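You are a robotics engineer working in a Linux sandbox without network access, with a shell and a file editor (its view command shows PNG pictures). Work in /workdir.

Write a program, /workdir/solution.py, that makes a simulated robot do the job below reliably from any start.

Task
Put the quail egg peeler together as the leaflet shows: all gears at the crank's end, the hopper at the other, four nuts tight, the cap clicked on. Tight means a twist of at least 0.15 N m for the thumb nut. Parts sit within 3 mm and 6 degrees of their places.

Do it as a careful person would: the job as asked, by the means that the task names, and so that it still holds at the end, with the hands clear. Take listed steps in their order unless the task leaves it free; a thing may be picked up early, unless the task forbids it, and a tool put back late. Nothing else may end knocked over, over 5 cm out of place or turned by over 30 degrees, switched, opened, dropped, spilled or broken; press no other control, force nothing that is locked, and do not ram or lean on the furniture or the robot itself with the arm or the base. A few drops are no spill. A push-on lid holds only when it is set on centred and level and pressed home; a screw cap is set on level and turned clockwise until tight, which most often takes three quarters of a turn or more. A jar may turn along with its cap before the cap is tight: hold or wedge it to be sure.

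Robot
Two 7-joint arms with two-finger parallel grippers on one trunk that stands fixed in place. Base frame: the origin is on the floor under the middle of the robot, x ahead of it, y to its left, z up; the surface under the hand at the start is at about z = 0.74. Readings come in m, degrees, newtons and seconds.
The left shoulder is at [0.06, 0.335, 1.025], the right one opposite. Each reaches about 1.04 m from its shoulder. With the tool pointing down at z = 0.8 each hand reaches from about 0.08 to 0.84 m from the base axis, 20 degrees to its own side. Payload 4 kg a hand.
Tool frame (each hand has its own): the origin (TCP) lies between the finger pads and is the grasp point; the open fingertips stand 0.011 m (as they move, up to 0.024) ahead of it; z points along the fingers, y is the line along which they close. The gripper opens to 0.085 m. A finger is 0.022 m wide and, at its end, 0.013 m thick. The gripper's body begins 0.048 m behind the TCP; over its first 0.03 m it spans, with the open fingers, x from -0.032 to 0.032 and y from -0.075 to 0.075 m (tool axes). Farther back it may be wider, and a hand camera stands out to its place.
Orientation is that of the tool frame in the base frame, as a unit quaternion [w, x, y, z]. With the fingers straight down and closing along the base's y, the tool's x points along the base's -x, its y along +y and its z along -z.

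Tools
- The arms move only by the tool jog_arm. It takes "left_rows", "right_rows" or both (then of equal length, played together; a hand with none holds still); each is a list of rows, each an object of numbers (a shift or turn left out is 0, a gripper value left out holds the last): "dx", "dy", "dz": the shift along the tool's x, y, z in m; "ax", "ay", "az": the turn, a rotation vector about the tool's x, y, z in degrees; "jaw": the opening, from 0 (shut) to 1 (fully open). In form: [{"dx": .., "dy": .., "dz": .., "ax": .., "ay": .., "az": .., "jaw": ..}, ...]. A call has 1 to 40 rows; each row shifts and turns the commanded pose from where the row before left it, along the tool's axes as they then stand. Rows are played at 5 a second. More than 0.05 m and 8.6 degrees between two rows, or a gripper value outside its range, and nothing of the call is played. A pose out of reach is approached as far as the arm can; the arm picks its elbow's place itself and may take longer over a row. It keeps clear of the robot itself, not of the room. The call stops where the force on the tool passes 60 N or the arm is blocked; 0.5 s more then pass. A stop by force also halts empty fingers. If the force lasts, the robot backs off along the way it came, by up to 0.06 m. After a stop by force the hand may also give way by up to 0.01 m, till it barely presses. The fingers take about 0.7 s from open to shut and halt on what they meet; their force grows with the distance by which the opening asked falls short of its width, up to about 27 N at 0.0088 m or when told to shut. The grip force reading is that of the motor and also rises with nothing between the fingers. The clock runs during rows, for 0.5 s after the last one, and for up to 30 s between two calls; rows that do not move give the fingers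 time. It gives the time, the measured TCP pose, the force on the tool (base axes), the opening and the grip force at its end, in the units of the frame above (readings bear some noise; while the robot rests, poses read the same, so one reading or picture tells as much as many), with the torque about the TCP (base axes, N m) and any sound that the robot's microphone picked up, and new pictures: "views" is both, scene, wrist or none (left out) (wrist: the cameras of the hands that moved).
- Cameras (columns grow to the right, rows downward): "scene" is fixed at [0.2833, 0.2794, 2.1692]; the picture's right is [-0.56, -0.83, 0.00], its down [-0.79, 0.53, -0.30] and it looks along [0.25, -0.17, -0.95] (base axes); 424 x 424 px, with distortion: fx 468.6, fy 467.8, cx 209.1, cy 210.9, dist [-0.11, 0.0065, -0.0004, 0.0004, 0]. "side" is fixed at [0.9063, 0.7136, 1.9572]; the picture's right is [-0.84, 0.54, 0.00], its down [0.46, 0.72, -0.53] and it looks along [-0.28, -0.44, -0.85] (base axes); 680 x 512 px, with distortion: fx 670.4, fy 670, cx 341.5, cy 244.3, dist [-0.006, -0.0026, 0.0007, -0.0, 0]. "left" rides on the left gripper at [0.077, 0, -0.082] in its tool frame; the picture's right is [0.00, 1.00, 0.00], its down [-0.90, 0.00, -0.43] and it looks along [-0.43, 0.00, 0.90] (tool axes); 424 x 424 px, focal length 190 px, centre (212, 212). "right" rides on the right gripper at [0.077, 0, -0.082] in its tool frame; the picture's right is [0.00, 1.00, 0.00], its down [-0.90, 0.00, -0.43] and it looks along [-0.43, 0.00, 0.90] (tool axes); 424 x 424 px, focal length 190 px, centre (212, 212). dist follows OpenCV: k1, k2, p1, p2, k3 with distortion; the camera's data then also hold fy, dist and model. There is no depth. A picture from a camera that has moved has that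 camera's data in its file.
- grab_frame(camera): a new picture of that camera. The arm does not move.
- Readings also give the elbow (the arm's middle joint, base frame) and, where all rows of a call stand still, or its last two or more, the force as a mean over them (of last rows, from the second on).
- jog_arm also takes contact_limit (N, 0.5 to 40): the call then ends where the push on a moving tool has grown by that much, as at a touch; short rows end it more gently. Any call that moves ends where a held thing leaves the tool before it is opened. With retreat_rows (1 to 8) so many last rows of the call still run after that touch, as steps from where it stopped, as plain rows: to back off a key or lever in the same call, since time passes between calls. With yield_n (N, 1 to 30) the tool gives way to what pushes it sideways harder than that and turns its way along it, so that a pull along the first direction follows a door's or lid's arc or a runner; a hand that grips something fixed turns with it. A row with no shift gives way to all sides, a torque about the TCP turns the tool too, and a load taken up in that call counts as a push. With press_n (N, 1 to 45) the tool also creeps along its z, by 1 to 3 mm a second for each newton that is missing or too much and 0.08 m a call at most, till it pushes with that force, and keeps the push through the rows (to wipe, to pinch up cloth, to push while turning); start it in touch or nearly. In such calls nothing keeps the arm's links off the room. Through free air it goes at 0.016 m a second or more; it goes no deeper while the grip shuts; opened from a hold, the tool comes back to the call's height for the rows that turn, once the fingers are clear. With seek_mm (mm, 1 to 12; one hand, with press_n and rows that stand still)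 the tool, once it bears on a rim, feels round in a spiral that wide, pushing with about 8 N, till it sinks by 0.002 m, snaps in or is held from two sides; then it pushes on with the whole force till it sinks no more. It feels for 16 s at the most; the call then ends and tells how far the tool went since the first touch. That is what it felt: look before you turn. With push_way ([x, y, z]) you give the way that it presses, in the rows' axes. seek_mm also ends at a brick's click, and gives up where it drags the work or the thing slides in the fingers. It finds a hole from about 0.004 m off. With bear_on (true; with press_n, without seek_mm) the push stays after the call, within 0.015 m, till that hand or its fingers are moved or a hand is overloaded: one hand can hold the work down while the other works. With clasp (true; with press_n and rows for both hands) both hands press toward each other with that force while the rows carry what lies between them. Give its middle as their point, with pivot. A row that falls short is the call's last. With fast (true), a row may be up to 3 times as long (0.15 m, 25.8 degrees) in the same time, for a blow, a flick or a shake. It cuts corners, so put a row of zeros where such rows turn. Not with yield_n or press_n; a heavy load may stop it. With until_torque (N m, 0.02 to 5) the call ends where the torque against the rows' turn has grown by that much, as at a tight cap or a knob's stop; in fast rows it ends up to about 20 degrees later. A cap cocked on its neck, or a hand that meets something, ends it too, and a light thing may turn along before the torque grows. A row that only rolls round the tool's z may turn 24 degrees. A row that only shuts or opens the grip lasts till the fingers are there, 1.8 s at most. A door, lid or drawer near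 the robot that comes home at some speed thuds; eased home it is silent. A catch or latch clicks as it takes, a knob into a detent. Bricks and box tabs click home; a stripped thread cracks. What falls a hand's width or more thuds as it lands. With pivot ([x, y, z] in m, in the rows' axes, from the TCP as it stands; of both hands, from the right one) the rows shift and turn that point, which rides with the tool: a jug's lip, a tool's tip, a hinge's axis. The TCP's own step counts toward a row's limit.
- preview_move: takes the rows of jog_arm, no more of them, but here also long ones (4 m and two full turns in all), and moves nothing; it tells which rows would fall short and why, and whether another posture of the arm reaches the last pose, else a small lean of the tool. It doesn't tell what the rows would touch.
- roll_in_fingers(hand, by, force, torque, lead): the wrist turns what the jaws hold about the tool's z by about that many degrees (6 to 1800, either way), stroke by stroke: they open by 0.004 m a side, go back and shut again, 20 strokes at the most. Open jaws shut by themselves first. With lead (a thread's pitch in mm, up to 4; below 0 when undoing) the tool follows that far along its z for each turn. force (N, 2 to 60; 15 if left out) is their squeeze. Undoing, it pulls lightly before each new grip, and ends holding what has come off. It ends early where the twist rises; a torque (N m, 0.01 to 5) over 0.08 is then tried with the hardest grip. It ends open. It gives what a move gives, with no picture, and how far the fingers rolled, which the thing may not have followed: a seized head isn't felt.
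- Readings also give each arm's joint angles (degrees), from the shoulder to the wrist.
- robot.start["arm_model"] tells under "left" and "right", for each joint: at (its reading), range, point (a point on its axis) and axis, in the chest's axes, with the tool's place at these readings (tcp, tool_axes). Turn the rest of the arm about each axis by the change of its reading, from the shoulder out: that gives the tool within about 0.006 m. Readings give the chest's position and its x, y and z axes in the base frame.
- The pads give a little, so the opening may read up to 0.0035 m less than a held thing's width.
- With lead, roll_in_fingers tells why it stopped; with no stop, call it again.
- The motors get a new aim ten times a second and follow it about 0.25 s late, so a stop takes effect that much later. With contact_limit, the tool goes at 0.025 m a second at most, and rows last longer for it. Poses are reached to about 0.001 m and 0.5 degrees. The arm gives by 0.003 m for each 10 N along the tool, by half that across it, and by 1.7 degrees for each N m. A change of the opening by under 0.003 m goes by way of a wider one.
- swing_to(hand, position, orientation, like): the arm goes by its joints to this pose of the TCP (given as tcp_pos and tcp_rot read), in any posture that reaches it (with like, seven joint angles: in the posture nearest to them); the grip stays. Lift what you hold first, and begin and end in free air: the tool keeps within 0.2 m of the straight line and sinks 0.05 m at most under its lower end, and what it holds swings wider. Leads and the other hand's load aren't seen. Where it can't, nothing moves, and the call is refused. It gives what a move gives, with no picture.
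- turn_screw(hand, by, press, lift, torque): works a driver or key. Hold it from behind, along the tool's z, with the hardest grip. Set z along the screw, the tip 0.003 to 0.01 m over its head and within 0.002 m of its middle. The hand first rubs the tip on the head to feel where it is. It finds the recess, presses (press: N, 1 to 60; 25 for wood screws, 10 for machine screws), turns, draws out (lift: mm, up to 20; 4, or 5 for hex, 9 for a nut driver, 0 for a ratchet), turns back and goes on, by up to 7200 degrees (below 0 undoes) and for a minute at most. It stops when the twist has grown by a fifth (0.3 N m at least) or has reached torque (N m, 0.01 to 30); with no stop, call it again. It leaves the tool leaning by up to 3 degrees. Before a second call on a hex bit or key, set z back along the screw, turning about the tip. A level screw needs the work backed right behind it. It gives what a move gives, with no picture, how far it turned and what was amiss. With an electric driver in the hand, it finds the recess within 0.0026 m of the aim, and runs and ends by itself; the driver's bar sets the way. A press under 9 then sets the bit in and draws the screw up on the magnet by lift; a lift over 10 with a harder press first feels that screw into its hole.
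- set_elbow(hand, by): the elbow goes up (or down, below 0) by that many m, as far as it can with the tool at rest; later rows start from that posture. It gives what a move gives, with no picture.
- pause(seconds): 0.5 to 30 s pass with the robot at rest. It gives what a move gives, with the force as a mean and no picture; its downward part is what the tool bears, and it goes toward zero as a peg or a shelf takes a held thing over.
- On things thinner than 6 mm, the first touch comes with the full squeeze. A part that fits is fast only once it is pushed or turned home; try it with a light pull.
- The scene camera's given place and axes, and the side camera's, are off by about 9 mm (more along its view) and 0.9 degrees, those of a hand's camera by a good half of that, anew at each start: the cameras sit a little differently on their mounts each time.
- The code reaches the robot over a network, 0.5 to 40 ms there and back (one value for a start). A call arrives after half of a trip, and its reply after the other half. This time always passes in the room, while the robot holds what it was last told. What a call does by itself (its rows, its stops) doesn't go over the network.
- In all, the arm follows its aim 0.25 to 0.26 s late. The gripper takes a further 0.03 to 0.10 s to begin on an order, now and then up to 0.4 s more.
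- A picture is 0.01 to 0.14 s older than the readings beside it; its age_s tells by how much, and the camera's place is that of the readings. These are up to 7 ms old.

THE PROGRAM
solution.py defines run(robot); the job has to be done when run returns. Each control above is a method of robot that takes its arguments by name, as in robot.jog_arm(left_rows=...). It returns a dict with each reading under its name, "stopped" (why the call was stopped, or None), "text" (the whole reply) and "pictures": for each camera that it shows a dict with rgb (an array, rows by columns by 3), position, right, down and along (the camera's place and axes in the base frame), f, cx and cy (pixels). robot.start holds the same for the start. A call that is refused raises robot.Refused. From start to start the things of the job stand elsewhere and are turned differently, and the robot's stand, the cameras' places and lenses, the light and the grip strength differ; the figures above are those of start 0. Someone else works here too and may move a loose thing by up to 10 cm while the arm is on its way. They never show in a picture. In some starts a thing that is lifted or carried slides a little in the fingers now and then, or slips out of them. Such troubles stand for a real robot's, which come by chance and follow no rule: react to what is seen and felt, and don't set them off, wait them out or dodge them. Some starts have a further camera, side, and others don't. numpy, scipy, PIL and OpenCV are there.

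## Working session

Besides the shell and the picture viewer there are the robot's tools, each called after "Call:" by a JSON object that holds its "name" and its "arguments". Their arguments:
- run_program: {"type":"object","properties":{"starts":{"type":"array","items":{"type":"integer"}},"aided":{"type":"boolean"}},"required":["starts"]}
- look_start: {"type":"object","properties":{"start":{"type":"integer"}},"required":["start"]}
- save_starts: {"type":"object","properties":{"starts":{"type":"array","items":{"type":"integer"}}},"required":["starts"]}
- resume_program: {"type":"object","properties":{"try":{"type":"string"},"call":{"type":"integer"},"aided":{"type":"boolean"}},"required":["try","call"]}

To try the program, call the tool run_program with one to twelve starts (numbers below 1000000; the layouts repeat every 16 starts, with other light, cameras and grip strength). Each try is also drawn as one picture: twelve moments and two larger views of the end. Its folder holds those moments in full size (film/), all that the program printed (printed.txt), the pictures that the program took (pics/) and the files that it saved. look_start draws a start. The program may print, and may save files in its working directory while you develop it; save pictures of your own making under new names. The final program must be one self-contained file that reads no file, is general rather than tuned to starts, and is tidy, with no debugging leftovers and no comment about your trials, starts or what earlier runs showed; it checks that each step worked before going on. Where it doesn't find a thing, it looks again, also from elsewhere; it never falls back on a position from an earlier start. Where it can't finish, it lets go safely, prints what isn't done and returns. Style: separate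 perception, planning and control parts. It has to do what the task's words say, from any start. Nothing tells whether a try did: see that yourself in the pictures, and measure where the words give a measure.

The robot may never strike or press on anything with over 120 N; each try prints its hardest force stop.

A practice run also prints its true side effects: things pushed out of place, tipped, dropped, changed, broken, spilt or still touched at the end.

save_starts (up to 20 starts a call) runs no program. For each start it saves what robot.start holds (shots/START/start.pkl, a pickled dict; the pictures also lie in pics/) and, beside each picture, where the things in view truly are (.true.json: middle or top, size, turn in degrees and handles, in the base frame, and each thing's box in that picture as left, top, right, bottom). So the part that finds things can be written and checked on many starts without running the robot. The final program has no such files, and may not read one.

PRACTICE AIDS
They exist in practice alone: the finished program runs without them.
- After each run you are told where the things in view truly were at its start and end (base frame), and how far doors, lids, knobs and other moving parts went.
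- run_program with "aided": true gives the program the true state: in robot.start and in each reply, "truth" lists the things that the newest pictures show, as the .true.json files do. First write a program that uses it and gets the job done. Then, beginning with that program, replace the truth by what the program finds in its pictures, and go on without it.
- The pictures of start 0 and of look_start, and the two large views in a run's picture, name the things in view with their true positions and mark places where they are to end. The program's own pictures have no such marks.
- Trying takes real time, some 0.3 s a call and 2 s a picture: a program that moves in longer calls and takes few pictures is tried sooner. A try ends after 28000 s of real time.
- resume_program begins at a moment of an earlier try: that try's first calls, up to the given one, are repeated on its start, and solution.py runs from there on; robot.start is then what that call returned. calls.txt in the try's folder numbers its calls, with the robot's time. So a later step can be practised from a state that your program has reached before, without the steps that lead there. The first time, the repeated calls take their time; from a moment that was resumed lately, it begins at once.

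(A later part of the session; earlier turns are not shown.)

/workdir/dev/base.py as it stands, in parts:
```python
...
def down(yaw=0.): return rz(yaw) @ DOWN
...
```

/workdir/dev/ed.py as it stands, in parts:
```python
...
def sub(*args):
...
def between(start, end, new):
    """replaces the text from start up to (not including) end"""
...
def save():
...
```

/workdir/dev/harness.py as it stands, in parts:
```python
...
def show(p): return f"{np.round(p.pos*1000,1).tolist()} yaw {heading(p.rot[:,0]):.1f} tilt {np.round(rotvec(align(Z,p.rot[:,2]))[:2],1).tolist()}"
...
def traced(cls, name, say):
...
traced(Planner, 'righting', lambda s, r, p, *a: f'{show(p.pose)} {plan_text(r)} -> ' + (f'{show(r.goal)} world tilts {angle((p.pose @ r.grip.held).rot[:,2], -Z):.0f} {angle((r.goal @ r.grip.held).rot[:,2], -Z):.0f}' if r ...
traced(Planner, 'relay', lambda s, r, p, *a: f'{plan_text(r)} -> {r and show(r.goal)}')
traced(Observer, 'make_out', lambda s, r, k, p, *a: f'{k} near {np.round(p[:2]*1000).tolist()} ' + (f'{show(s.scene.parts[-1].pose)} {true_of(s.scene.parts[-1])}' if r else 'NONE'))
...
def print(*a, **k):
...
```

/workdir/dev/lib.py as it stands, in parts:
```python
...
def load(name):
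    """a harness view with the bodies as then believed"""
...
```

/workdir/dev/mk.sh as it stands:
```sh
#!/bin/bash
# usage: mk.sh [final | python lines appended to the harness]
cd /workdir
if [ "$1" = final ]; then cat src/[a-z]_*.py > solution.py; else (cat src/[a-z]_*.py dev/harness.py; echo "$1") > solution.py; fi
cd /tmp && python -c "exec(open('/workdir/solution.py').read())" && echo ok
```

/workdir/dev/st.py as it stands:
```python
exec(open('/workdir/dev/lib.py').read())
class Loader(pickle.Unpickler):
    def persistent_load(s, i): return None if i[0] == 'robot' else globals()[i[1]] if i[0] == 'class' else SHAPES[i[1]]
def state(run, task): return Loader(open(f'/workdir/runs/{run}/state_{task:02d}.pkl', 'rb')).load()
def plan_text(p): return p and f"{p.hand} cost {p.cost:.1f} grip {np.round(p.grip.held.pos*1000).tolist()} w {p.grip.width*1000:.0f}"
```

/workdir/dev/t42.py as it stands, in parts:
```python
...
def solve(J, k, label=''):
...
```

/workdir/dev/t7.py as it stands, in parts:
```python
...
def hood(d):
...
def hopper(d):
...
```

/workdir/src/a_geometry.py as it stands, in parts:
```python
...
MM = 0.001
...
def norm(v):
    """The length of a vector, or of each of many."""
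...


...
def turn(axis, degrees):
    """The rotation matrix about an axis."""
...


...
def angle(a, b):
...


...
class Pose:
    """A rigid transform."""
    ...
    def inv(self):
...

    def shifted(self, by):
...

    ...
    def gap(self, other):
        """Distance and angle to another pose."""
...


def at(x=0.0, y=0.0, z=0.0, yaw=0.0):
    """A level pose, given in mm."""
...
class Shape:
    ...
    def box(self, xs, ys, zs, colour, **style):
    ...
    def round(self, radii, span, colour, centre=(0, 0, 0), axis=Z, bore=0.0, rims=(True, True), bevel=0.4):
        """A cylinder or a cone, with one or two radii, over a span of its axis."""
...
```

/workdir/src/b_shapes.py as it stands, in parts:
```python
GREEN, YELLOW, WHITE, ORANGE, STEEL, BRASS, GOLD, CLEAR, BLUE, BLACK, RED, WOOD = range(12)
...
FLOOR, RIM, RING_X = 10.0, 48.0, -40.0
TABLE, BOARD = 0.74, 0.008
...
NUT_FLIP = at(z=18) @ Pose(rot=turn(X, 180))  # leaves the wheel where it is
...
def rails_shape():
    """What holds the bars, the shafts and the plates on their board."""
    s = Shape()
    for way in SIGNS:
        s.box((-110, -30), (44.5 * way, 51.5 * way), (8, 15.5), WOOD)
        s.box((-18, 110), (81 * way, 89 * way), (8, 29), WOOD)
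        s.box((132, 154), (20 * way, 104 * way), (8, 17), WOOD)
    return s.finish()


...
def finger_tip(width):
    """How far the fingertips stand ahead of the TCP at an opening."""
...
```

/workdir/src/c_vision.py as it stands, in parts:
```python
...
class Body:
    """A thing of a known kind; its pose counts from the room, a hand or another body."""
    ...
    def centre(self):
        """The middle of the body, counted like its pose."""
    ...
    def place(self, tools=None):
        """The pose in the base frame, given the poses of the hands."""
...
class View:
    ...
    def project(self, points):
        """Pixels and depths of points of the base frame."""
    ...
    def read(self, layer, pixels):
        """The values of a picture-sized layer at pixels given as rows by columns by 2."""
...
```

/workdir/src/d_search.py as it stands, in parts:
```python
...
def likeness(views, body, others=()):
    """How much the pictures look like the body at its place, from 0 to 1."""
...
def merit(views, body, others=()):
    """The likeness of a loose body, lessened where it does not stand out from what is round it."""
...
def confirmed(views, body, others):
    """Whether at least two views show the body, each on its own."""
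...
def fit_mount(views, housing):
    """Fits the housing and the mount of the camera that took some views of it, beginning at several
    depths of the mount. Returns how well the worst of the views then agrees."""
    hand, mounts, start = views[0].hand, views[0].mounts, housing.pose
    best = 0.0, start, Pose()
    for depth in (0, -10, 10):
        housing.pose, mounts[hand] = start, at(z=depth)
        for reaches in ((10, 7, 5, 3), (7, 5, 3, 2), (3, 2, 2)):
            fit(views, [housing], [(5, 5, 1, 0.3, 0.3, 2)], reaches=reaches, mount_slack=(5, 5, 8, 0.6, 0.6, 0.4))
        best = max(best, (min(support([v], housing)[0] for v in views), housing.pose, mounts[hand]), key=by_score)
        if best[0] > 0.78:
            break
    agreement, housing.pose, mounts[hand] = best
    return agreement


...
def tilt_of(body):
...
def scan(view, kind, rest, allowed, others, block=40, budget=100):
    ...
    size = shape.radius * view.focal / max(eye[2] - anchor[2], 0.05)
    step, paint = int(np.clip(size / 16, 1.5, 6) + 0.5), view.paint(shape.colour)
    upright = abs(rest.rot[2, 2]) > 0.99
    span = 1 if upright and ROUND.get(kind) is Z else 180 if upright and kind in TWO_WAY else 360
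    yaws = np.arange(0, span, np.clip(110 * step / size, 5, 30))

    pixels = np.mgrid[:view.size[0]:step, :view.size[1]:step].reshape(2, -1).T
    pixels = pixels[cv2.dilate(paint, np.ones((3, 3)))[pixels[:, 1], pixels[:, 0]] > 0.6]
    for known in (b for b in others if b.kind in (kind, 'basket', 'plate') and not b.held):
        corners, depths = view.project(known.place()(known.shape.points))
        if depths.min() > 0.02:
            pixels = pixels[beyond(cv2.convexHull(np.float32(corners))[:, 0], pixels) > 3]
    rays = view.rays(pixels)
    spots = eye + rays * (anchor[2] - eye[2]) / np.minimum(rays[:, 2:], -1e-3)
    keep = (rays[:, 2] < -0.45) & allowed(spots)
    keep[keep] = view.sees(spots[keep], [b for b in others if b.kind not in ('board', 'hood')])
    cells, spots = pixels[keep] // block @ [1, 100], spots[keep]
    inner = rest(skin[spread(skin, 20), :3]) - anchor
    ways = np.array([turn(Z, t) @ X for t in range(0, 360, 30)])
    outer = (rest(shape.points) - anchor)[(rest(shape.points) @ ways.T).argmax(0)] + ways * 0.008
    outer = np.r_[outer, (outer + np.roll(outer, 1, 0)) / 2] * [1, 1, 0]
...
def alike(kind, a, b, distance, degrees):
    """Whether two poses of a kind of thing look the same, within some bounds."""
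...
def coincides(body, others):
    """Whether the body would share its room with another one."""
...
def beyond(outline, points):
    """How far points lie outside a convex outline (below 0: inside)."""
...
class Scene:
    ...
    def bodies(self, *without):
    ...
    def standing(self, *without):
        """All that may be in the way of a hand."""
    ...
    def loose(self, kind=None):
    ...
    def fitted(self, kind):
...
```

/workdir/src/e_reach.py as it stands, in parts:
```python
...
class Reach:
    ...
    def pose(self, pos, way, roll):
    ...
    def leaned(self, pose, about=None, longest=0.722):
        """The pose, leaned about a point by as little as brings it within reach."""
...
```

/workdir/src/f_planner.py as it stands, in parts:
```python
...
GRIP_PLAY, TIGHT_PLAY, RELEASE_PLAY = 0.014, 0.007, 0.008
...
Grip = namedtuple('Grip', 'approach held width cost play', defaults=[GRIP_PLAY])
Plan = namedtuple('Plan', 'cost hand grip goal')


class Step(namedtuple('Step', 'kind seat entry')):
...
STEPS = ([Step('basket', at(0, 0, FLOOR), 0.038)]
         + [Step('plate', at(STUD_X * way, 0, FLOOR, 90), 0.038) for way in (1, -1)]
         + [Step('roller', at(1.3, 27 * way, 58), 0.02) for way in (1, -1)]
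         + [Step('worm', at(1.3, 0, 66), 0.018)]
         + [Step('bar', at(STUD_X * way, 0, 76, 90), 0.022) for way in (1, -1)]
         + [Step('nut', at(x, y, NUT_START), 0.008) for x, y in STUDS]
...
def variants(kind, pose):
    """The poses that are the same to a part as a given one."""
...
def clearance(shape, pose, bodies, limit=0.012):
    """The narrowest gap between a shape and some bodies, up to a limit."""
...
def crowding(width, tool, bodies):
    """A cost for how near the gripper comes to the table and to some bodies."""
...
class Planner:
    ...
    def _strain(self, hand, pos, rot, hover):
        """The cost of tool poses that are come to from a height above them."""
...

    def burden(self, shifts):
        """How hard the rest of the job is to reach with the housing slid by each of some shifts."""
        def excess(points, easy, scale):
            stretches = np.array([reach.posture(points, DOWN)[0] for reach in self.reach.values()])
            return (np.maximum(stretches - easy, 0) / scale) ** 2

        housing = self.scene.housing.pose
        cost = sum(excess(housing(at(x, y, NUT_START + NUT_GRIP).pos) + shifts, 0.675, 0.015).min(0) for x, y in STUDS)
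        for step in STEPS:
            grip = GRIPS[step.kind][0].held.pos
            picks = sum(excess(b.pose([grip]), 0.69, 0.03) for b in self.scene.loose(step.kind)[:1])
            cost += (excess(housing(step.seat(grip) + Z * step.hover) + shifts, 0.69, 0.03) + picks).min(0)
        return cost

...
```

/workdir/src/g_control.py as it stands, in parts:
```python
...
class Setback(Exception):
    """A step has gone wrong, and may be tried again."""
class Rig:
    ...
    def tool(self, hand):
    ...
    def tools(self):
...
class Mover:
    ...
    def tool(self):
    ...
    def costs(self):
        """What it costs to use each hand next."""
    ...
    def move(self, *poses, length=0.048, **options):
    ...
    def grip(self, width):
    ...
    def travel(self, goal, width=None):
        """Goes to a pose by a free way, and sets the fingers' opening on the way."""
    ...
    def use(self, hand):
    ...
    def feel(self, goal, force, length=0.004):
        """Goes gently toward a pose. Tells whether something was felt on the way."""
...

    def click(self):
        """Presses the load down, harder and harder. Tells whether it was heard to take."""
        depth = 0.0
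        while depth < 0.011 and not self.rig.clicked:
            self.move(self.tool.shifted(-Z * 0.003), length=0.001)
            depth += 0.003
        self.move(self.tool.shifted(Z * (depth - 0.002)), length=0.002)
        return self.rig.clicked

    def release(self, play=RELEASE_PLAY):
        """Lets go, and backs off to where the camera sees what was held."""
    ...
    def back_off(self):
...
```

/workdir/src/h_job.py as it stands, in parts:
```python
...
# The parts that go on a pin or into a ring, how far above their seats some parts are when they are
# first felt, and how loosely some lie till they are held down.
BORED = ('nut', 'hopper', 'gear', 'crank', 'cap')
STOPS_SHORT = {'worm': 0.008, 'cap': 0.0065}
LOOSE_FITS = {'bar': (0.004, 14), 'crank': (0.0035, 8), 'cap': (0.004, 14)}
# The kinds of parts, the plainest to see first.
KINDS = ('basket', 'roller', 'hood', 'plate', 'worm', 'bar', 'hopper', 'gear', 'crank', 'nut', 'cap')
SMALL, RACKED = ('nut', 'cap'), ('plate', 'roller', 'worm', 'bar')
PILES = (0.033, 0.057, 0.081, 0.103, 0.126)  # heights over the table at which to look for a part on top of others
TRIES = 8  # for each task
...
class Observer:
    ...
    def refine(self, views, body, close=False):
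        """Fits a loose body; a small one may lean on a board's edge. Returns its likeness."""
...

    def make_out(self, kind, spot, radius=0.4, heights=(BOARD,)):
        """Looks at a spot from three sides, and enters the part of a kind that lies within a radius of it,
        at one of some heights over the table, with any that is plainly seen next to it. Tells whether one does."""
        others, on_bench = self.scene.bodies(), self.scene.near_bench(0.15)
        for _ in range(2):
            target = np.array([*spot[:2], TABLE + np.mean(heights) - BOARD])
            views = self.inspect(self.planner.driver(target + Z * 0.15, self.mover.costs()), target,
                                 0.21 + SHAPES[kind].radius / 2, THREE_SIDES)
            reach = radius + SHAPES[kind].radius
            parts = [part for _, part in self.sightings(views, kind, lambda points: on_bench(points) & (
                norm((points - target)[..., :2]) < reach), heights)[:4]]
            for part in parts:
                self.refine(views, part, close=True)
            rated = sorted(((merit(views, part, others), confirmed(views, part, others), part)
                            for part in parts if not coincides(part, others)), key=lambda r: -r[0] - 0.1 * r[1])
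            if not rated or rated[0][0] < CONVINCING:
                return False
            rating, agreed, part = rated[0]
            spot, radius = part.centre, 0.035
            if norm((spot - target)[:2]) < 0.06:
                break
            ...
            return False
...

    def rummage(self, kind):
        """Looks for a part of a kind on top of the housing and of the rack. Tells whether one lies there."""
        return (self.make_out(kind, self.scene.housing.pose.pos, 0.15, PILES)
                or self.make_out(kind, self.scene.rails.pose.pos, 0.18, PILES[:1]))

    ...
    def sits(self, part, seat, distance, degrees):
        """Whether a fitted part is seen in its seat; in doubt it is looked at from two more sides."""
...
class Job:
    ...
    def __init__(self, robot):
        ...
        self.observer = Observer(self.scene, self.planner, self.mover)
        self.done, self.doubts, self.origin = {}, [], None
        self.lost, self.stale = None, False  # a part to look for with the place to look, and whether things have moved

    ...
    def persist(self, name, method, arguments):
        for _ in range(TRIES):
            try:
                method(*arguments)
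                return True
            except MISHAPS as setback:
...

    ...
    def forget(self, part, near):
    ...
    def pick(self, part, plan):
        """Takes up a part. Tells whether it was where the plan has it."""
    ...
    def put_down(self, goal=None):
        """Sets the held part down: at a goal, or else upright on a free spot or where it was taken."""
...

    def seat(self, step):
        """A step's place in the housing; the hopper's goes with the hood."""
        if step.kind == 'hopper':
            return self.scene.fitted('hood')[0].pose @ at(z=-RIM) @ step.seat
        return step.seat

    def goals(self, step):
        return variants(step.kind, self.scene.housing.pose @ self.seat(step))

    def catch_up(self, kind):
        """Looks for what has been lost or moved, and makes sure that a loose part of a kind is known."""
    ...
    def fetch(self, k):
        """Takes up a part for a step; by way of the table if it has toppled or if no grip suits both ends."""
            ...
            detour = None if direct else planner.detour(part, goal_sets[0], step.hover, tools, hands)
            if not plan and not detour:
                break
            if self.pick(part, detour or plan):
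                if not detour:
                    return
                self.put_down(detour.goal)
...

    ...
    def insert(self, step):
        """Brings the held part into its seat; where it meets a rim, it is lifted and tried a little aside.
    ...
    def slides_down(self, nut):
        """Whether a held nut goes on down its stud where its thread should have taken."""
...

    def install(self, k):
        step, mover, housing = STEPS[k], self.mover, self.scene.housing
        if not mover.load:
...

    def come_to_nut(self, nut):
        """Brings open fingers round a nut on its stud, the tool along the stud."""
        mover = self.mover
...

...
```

```bash
cd /workdir; export OMP_NUM_THREADS=1; cat dev/ed.py; cat > /tmp/e1.py <<'E'
exec(open('/workdir/dev/ed.py').read())
sub('''    agreement, housing.pose, mounts[hand] = best
    return agreement
''', '''    agreement, pose, mounts[hand] = best
    ends = [Body('housing', pose @ at(yaw=yaw)) for yaw in (0, 180)]  # only the post tells one end from the other
    housing.pose = max(ends, key=lambda end: likeness(views, end)).pose
    return agreement
''')
sub('''    for known in (b for b in others if b.kind in (kind, 'basket', 'plate') and not b.held):
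        corners, depths = view.project(known.place()(known.shape.points))
        if depths.min() > 0.02:
''', '''    for known in (b for b in others if b.kind in (kind, 'basket', 'plate') and not b.held):
        corners, depths = view.project(known.place()(known.shape.points))
        beneath = known.kind == 'basket' and known.parent and kind != 'nut'
        if depths.min() > 0.02 and not beneath:
''')
sub('''        s.box((132, 154), (20 * way, 104 * way), (8, 17), WOOD)
''', '''        for y in (22, 97):
            s.box((133, 157), ((y - 8) * way, (y + 8) * way), (8, 17), WOOD)
''')
sub('''    def make_out(self, kind, spot, radius=0.4, heights=(BOARD,)):
        """Looks at a spot from three sides, and enters the part of a kind that lies within a radius of it,
        at one of some heights over the table, with any that is plainly seen next to it. Tells whether one does."""
''', '''    def make_out(self, kind, spot, radius=0.4, heights=(BOARD,), poses=()):
        """Looks at a spot from three sides, and enters the part of a kind that lies within a radius of it,
        at one of some heights over the table or in one of some poses, with any that is plainly seen next to it.
        Tells whether one does."""
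''')
sub('''                norm((points - target)[..., :2]) < reach), heights)[:4]]
            for part in parts:
''', '''                norm((points - target)[..., :2]) < reach), heights)[:4]]
            parts += [Body(kind, pose) for pose in poses]
            for part in parts:
''')
sub('''        """Looks for a part of a kind on top of the housing and of the rack. Tells whether one lies there."""
        return (self.make_out(kind, self.scene.housing.pose.pos, 0.15, PILES)
''', '''        """Looks for a part of a kind in its seat, on the housing and on the rack. Tells whether one lies there."""
        housing = self.scene.housing.pose
        return (self.make_out(kind, housing.pos, 0.15, PILES, [housing @ s.seat for s in STEPS if s.kind == kind])
''')
sub('''    def burden(self, shifts):
''', '''    def drag(self, part, hands):
        """A plan to press shut fingers on a part and draw it some way toward the robot or into the open, or None."""
        points, others = part.pose(part.shape.cloud), self.scene.standing(part)
        near = norm((points - part.centre)[:, :2])
        tip, plans = np.array([*part.centre[:2], points[near < near.min() + 0.013, 2].max()]), []
        for hand, roll, way in itertools.product(hands, (-90, -45, 0, 45, 90), range(0, 360, 30)):
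            reach, shift = self.reach[hand], turn(Z, way) @ X * 0.055
            start = reach.leaned(reach.pose(tip + Z * finger_tip(0), -Z, roll), tip)
            end = start.shifted(shift)
            cost = hands[hand] + sum(self._strain(hand, p.pos, p.rot, 0) for p in (start, end))
            cost += norm(end.pos - reach.shoulder) / 0.02 + max(beyond(self.scene.bench, end.pos) + 0.07, 0) / 0.005
            cost += 4 * sum(norm(tool.pos - end.pos) < 0.04 for _, tool in self.failed)
            if cost < math.inf:
                cost += sum(crowding(0, start.shifted(shift * share + Z * 0.005), others) for share in (0, 0.5, 1))
                cost += 3 * (clearance(part.shape, part.pose.shifted(shift + Z * 0.035), others) < 0.001)
                plans.append(Plan(cost, hand, start, end))
        return min((plan for plan in plans if plan.cost < math.inf), key=by_score, default=None)

    def burden(self, shifts):
''')
sub('''    def click(self):
''', '''    def wipe(self, shift):
        """Presses lightly on what the fingers touch while they go some way."""
        self.move(self.tool.shifted(shift), length=0.0015, press_n=4, push_way=(-self.tool.rot[2]).tolist())

    def click(self):
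''')
sub('''        self.done, self.doubts, self.origin = {}, [], None
''', '''        self.done, self.doubts, self.origin, self.attempt = {}, [], None, 0
''')
sub('''        for _ in range(TRIES):
            try:
                method(*arguments)
''', '''        for self.attempt in range(TRIES):
            try:
                method(*arguments)
''')
sub('''    def seat(self, step):
        """A step's place in the housing; the hopper's goes with the hood."""
        if step.kind == 'hopper':
            return self.scene.fitted('hood')[0].pose @ at(z=-RIM) @ step.seat
        return step.seat

    def goals(self, step):
        return variants(step.kind, self.scene.housing.pose @ self.seat(step))
''', '''    def drag(self, part):
        """Draws a part out of a place in which no grip suits it. Tells whether the fingers have room for that."""
        mover, plan = self.mover, self.planner.drag(part, self.mover.costs())
        if plan:
            mover.use(plan.hand)
            mover.travel(plan.grip.shifted(Z * 0.04), MM)
            self.planner.failed.append((plan.hand, plan.goal))
            self.forget(part, plan.goal.pos)
            if mover.feel(plan.grip.shifted(-Z * 0.01), 3, length=0.003):
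                mover.wipe(plan.goal.pos - plan.grip.pos)
            mover.back_off()
        return bool(plan)

    def goals(self, step):
        """The poses in which a step's part is in its place; the hopper's go with the hood."""
        base = self.scene.fitted('hood')[0].place() @ at(z=-RIM) if step.kind == 'hopper' else self.scene.housing.pose
        return variants(step.kind, base @ step.seat)
''')
sub('''            if not plan and not detour:
                break
            if self.pick(part, detour or plan):
''', '''            if not plan and not detour:
                if not ((tilt_of(part) > 10 or self.attempt > 1) and self.drag(part)):
                    break
            elif self.pick(part, detour or plan):
''')
between('''    def install(self, k):
''', '''    def come_to_nut(self, nut):
''', '''    def centre_hood(self, hopper, seat):
        """Draws the hood, which lies loosely on the housing, to the middle by the hopper that is held in its ring."""
        for _ in range(3):
            off = (self.scene.housing.pose(seat.pos) - hopper.place(self.rig.tools()).pos) * [1, 1, 0]
            if norm(off) > 0.001:
                self.mover.move(self.mover.tool.shifted(off + Z * 0.0005), length=0.001)

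    def accept(self, k, part):
        """Counts a part that lies about in a step's place as fitted, if it is seen to sit there. Tells if it does."""
        step, housing = STEPS[k], self.scene.housing
        there = housing.pose.inv() @ part.pose
        seat = min(variants(step.kind, step.seat), key=lambda v: v.gap(there)[1])
        part.parent, part.pose = housing, Pose((*there.pos[:2], seat.pos[2]), seat.rot)
        try:
            if self.observer.sits(part, seat, *FITS.get(step.kind, (0.0028, 5))):
                self.done[k] = part
        finally:
            if k not in self.done:
                part.parent, part.pose = None, part.place()
        return k in self.done

    def has_settled(self, k):
        """Whether a part that was left a little off a step's place has come to sit in it."""
        step = STEPS[k]
        self.catch_up(step.kind)
        return step.kind not in SMALL and any(
            self.accept(k, part) for part in self.scene.loose(step.kind)
            if any(alike(step.kind, part.pose, goal, 0.01, 8) for goal in self.goals(step)))

    def install(self, k):
        step, mover = STEPS[k], self.mover
        if not mover.load:
            if self.has_settled(k):
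                return
            self.fetch(k)
        part = mover.load
        self.insert(step)
        if step.kind == 'nut' and self.slides_down(part):
            self.put_down()
            part.pose = part.pose @ at(z=-4) @ NUT_FLIP
            raise Setback('the nut slides down its stud, so it is upside down')
        if step.kind == 'hopper':
            self.centre_hood(part, step.seat)
        part.parent, part.pose = None, part.place(self.rig.tools())
        mover.release(0.005 if step.kind == 'worm' else RELEASE_PLAY)
        if not self.accept(k, part):
            raise Setback(f'the {step.kind} does not sit in its place')

''')
sub('''# first felt, and how loosely some lie till they are held down.
''', '''# first felt, and how far off their seats (m, degrees) some may lie when they have been let go.
''')
sub('''LOOSE_FITS = {'bar': (0.004, 14), 'crank': (0.0035, 8), 'cap': (0.004, 14)}
''', '''FITS = {'bar': (0.004, 14), 'hopper': (0.0024, 5), 'crank': (0.0035, 8), 'cap': (0.004, 14)}
''')
save()
E
python /tmp/e1.py; grep -n 'def by_score' -A3 src/*.py; grep -n 'class Body' -A42 src/*.py | cut -d- -f3- | head -60; dev/mk.sh
```

```text
import glob as _g
_S = {f: open(f).read() for f in _g.glob('/workdir/src/*.py') + ['/workdir/dev/harness.py']}
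def sub(*args):
    a, b = args[-2:]
    hits = [f for f in _S for _ in range(_S[f].count(a))]
    if len(hits) > 1: hits = [f for f in hits if 'harness' not in f]
    assert len(hits) == 1, (a[:200], hits); _S[hits[0]] = _S[hits[0]].replace(a, b)
def between(start, end, new):
    """replaces the text from start up to (not including) end"""
    hits = [f for f in _S for _ in range(_S[f].count(start))]; assert len(hits) == 1, (start, hits)
    s = _S[hits[0]]; i = s.index(start); j = s.index(end, i + 1) if end else len(s); _S[hits[0]] = s[:i] + new + s[j:]
def save():
    for f, s in _S.items(): open(f, 'w').write(s)
    print('saved')
saved
src/a_geometry.py:74:def by_score(option):
src/a_geometry.py-75-    return option[0]
src/a_geometry.py-76-
src/a_geometry.py-77-
src/c_vision.py:18:class Body:
    """A thing of a known kind; its pose counts from the room, a hand or another body."""

    def __init__(self, kind, pose, parent=None):
        self.kind, self.shape, self.pose, self.parent = kind, SHAPES[kind], pose, parent

    @property
    def held(self):
        return isinstance(self.parent, str)

    @property
    def centre(self):
        """The middle of the body, counted like its pose."""
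        return self.pose(self.shape.middle)

    def place(self, tools=None):
        """The pose in the base frame, given the poses of the hands."""
        return self.pose if self.parent is None else self.frame(tools) @ self.pose

    def attach(self, parent, tools=None):
        """Gives the body another parent and leaves it where it is."""
        place, self.parent = self.place(tools), parent
        self.pose = self.frame(tools).inv() @ place

    def frame(self, tools=None):
        if self.parent is None:
            return Pose()
        return tools[self.parent] if self.held else self.parent.place(tools)


class View:
    """A hand camera's picture, with the state of both hands when it was taken."""

    def __init__(self, picture, hand, tools, widths, mounts):
        self.hand, self.tools, self.mounts = hand, dict(tools), mounts
        self.image = cv2.GaussianBlur(picture['rgb'].astype(np.float32), (0, 0), 0.6)
        u, _, vt = np.linalg.svd(np.c_[picture['right'], picture['down'], picture['along']])
        self.given = Pose(picture['position'], u @ vt)
        self.focal, self.centre = picture['f'], np.array([picture['cx'], picture['cy']]) - 0.5
        self.size = np.array(self.image.shape[1::-1])
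        self.grippers = [(gripper_shape(round(widths[h] / MM), 1), tools[h]) for h in tools]
        self.layers = {}

ok
```

```bash
cd /workdir; export OMP_NUM_THREADS=1; cat > /tmp/e2.py <<'E'
exec(open('/workdir/dev/ed.py').read())
sub('''Plan = namedtuple('Plan', 'cost hand grip goal')
''', '''Plan = namedtuple('Plan', 'cost hand grip goal')
Drag = namedtuple('Drag', 'cost hand start end')
''')
sub("plans.append(Plan(cost, hand, start, end))", "plans.append(Drag(cost, hand, start, end))")
sub('''            mover.travel(plan.grip.shifted(Z * 0.04), MM)
            self.planner.failed.append((plan.hand, plan.goal))
            self.forget(part, plan.goal.pos)
            if mover.feel(plan.grip.shifted(-Z * 0.01), 3, length=0.003):
                mover.wipe(plan.goal.pos - plan.grip.pos)
''', '''            mover.travel(plan.start.shifted(Z * 0.04), MM)
            self.planner.failed.append((plan.hand, plan.end))
            self.forget(part, plan.end.pos)
            if mover.feel(plan.start.shifted(-Z * 0.01), 3, length=0.003):
                mover.wipe(plan.end.pos - plan.start.pos)
''')
sub("traced(Planner, 'relay',", "traced(Planner, 'drag', lambda s, r, p, *a: str(r and f'{r.hand} cost {r.cost:.1f} {show(r.start)} -> {np.round((r.end.pos - r.start.pos) * 1000).tolist()}'))\ntraced(Job, 'accept', lambda s, r, *a: str(r))\ntraced(Job, 'centre_hood', lambda s, r, h, *a: show(s.scene.housing.pose.inv() @ h.place(s.rig.tools())))\ntraced(Planner, 'relay',")
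save()
E
python /tmp/e2.py; cat > dev/t55.py <<'E'
exec(open('/workdir/dev/t42.py').read().split("if __name__")[0])
J=state('030_start1236',4); v,B=load('030_start1236/v041'); part=J.scene.loose('plate')[0]
part.pose=Pose((0.7767,-0.3059,0.7559), turn(Y,-63.2)@turn(Z,89.9)); print(show(part.pose), part.centre)
t=time.time(); d=J.planner.drag(part,J.mover.costs()); print(d and (d.cost,d.hand,show(d.start),np.round((d.end.pos-d.start.pos)*1000)), angle(d.start.rot[:,2],-Z), time.time()-t)
solve(J,2,'as is')
for cx,cy,z in ((0.695,-0.29,0.783),(0.70,-0.27,0.783)):
    J=state('030_start1236',4); part=J.scene.loose('plate')[0]
    p=Pose(rot=turn(Y,-90)@turn(Z,89.9)); part.pose=p.shifted(np.array([cx,cy,z])-p(part.shape.middle)); solve(J,2,'on shafts')
E
python dev/t55.py; grep -n -E 'picture|make_out|PRINT' runs/030_start1232/log.txt | awk '/picture/{p=p" "$4} /make_out|PRINT/{print p" | "$0; p=""}' | sed -n 1,16p | cut -c1-200 | tail -15; cat dev/t51.py
```

```text
saved
[776.7, -305.9, 755.9] yaw 89.95 tilt [0.0, -63.2] [ 0.74724467 -0.3059      0.77077896]
(np.float64(34.517079517174636), 'right', '[747.24, -305.9, 807.8] yaw 92.35 tilt [0.0, 180.0]', array([-48.,  28.,   0.])) 0.0 2.5105252265930176
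as is | [747.0, -306.0, 771.0] rest 2 FAIL 17s
on shafts | [695.0, -290.0, 783.0] rest 2 right cost 22.6 grip [-5.0, -17.0, 33.0] w 66 tilts 39 51 | [600.0, 330.0, 800.0] rest 1 left cost 12.9 grip [-52.0, 0.0, 45.0] w 12 tilts 21 69 | [570.0, 330.0, 781.0] rest 0 DIRECT left cost 2.6 grip [0.0, 0.0, 67.0] w 12 14s
on shafts | [700.0, -270.0, 783.0] rest 2 right cost 22.6 grip [-5.0, -17.0, 33.0] w 66 tilts 39 51 | [600.0, 330.0, 800.0] rest 1 left cost 12.9 grip [-52.0, 0.0, 45.0] w 12 tilts 21 69 | [570.0, 330.0, 781.0] rest 0 DIRECT left cost 2.6 grip [0.0, 0.0, 67.0] w 12 13s
 v020 v021 v022 v023 v024 v025 v026 v027 v028 v029 v030 v031 v032 v033 v034 v035 v036 v037 v038 v039 v040 v041 v042 v043 v044 v045 v046 v047 v048 | 387:PRINT While fitting the worm: the worm does not 
 v049 | 397:PRINT While fitting the worm: the fingers met something before they were round the worm.
 v050 v051 v052 | 422:  make_out worm near [569.0, 22.0] NONE 49s
 v053 v054 v055 v056 v057 v058 v059 v060 v061 v062 v063 | 482:  make_out worm near [543.0, -286.0] NONE 69s
 v064 v065 v066 | 498:  make_out worm near [483.0, -156.0] NONE 30s
 v067 v068 v069 | 514:  make_out worm near [434.0, 31.0] NONE 34s
 v070 v071 v072 | 589:  make_out worm near [570.0, 25.0] NONE 80s
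 v073 v074 v075 | 611:  make_out worm near [630.0, -254.0] NONE 37s
 v076 v077 v078 | 630:  make_out worm near [450.0, 25.0] NONE 31s
 v079 v080 v081 | 646:  make_out worm near [510.0, -254.0] NONE 38s
 v082 v083 v084 | 664:  make_out worm near [505.0, 331.0] NONE 41s
 v085 v086 v087 | 686:  make_out worm near [610.0, 25.0] NONE 30s
 v088 v089 v090 | 709:  make_out worm near [670.0, -254.0] NONE 51s
 v091 v092 v093 | 729:  make_out worm near [665.0, 331.0] NONE 64s
 v094 v095 v096 | 794:  make_out worm near [570.0, 25.0] NONE 146s
exec(open('/workdir/dev/st.py').read())
def trial(run,task,first,kind,spot,radius,heights=(BOARD,)):
    J=state(run,task); V=[load(f'{run}/v{first+k:03d}') for k in range(3)]; B=V[0][1]; views=[v for v,_ in V]; sc=J.scene
    sc.housing=B[0]; sc.boards=B[1:3]; sc.parts=[b for b in B[3:] if not b.held]; n=len(sc.parts)
    J.observer.inspect=lambda *a: views; t0=time.time()
    ok=J.observer.make_out(kind,np.array([*spot,740])*MM,radius,heights)
    print(run,first,kind,ok,[show(b.pose) for b in sc.parts[n:]],f'{time.time()-t0:.0f}s',flush=True)
trial('028_start1201',1,20,'nut',(431,-260),0.035)
trial('028_start1201',1,71,'nut',(433,-219),0.4)
trial('028_start1201',1,77,'nut',(573,-286),0.18,PILES[:1])
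```

```bash
cd /workdir; export OMP_NUM_THREADS=1; cat > dev/t56.py <<'E'
exec(open('/workdir/dev/st.py').read())
def trial(run,task,first,kind,hint=True):
    J=state(run,task); V=[load(f'{run}/v{first+k:03d}') for k in range(3)]; B=V[0][1]; views=[v for v,_ in V]; sc=J.scene
    sc.housing=B[0]; sc.boards=B[1:3]; sc.parts=[b for b in B[3:] if not b.held]; n=len(sc.parts)
    J.observer.inspect=lambda *a: views; t0=time.time(); H=sc.housing.pose
    for s in STEPS:
        if s.kind==kind:
            b=Body(kind,H@s.seat); r=J.observer.refine(views,b,close=True); o=sc.bodies()
            print('   hint',kind,round(r,2),round(merit(views,b,o),2),confirmed(views,b,o),coincides(b,o),show(H.inv()@b.pose))
    if hint: return
    ok=J.observer.make_out(kind,H.pos,0.15,PILES,[])
    print(run,first,kind,ok,[show(H.inv()@b.pose) for b in sc.parts[n:]],f'{time.time()-t0:.0f}s',flush=True)
if sys.argv[1]=='a':
    trial('030_start1232',7,70,'worm',False); trial('030_start1232',7,94,'worm')
else:
    for k in ('bar','hood','hopper','gear','crank','cap','nut'): trial('030_start1232',7,70,k)
E
python dev/t56.py a > /tmp/a.txt 2>&1 & python dev/t56.py b > /tmp/b.txt 2>&1; wait; cat /tmp/a.txt /tmp/b.txt
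```

```text
   hint worm 0.87 0.87 True False [1.06, -0.36, 66.45] yaw 0.29 tilt [0.02, 0.08]
030_start1232 70 worm True ['[1.06, -0.36, 66.48] yaw 0.33 tilt [0.02, 0.08]'] 90s
   hint worm 0.85 0.85 True False [2.0, 0.86, 66.63] yaw 0.18 tilt [0.02, 0.08]
   hint bar 0.49 0.49 True False [85.97, -0.37, 78.26] yaw 90.26 tilt [0.02, 0.08]
   hint bar 0.65 0.64 True True [-85.14, 5.42, 60.78] yaw 98.88 tilt [-20.76, -9.31]
   hint hood 0.39 0.39 True False [1.68, 0.23, 47.76] yaw 0.06 tilt [0.02, 0.08]
   hint hopper 0.26 0.26 False False [-39.5, 1.07, 100.75] yaw 0.70 tilt [3.98, 5.45]
   hint gear 0.61 0.61 True False [103.21, -8.63, 50.99] yaw 2.01 tilt [0.02, 0.08]
   hint crank 0.13 0.11 False False [124.28, 0.68, 108.04] yaw 5.75 tilt [0.02, 0.08]
   hint cap 0.36 0.36 False False [111.47, -5.38, 126.03] yaw 0.37 tilt [0.02, 0.08]
   hint nut 0.17 0.14 False False [83.19, 67.48, 108.18] yaw 0.00 tilt [-38.7, -175.7]
   hint nut 0.17 0.12 False False [76.48, -54.45, 115.69] yaw -3.21 tilt [-38.7, -175.7]
   hint nut 0.19 0.13 False False [-87.89, 58.89, 72.08] yaw 3.95 tilt [0.02, 0.08]
   hint nut 0.16 0.1 False False [-84.08, -70.87, 91.88] yaw 0.00 tilt [0.02, 0.08]
```

```bash
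cd /workdir; cat > /tmp/e3.py <<'E'
exec(open('/workdir/dev/ed.py').read())
sub('''        for self.attempt in range(TRIES):
            try:
''', '''        for attempt in range(TRIES):
            self.attempt = attempt
            try:
''')
save()
E
python /tmp/e3.py; dev/mk.sh; awk 'length>120' src/*.py; cp -r src dev/src_031
```

```text
saved
ok
```

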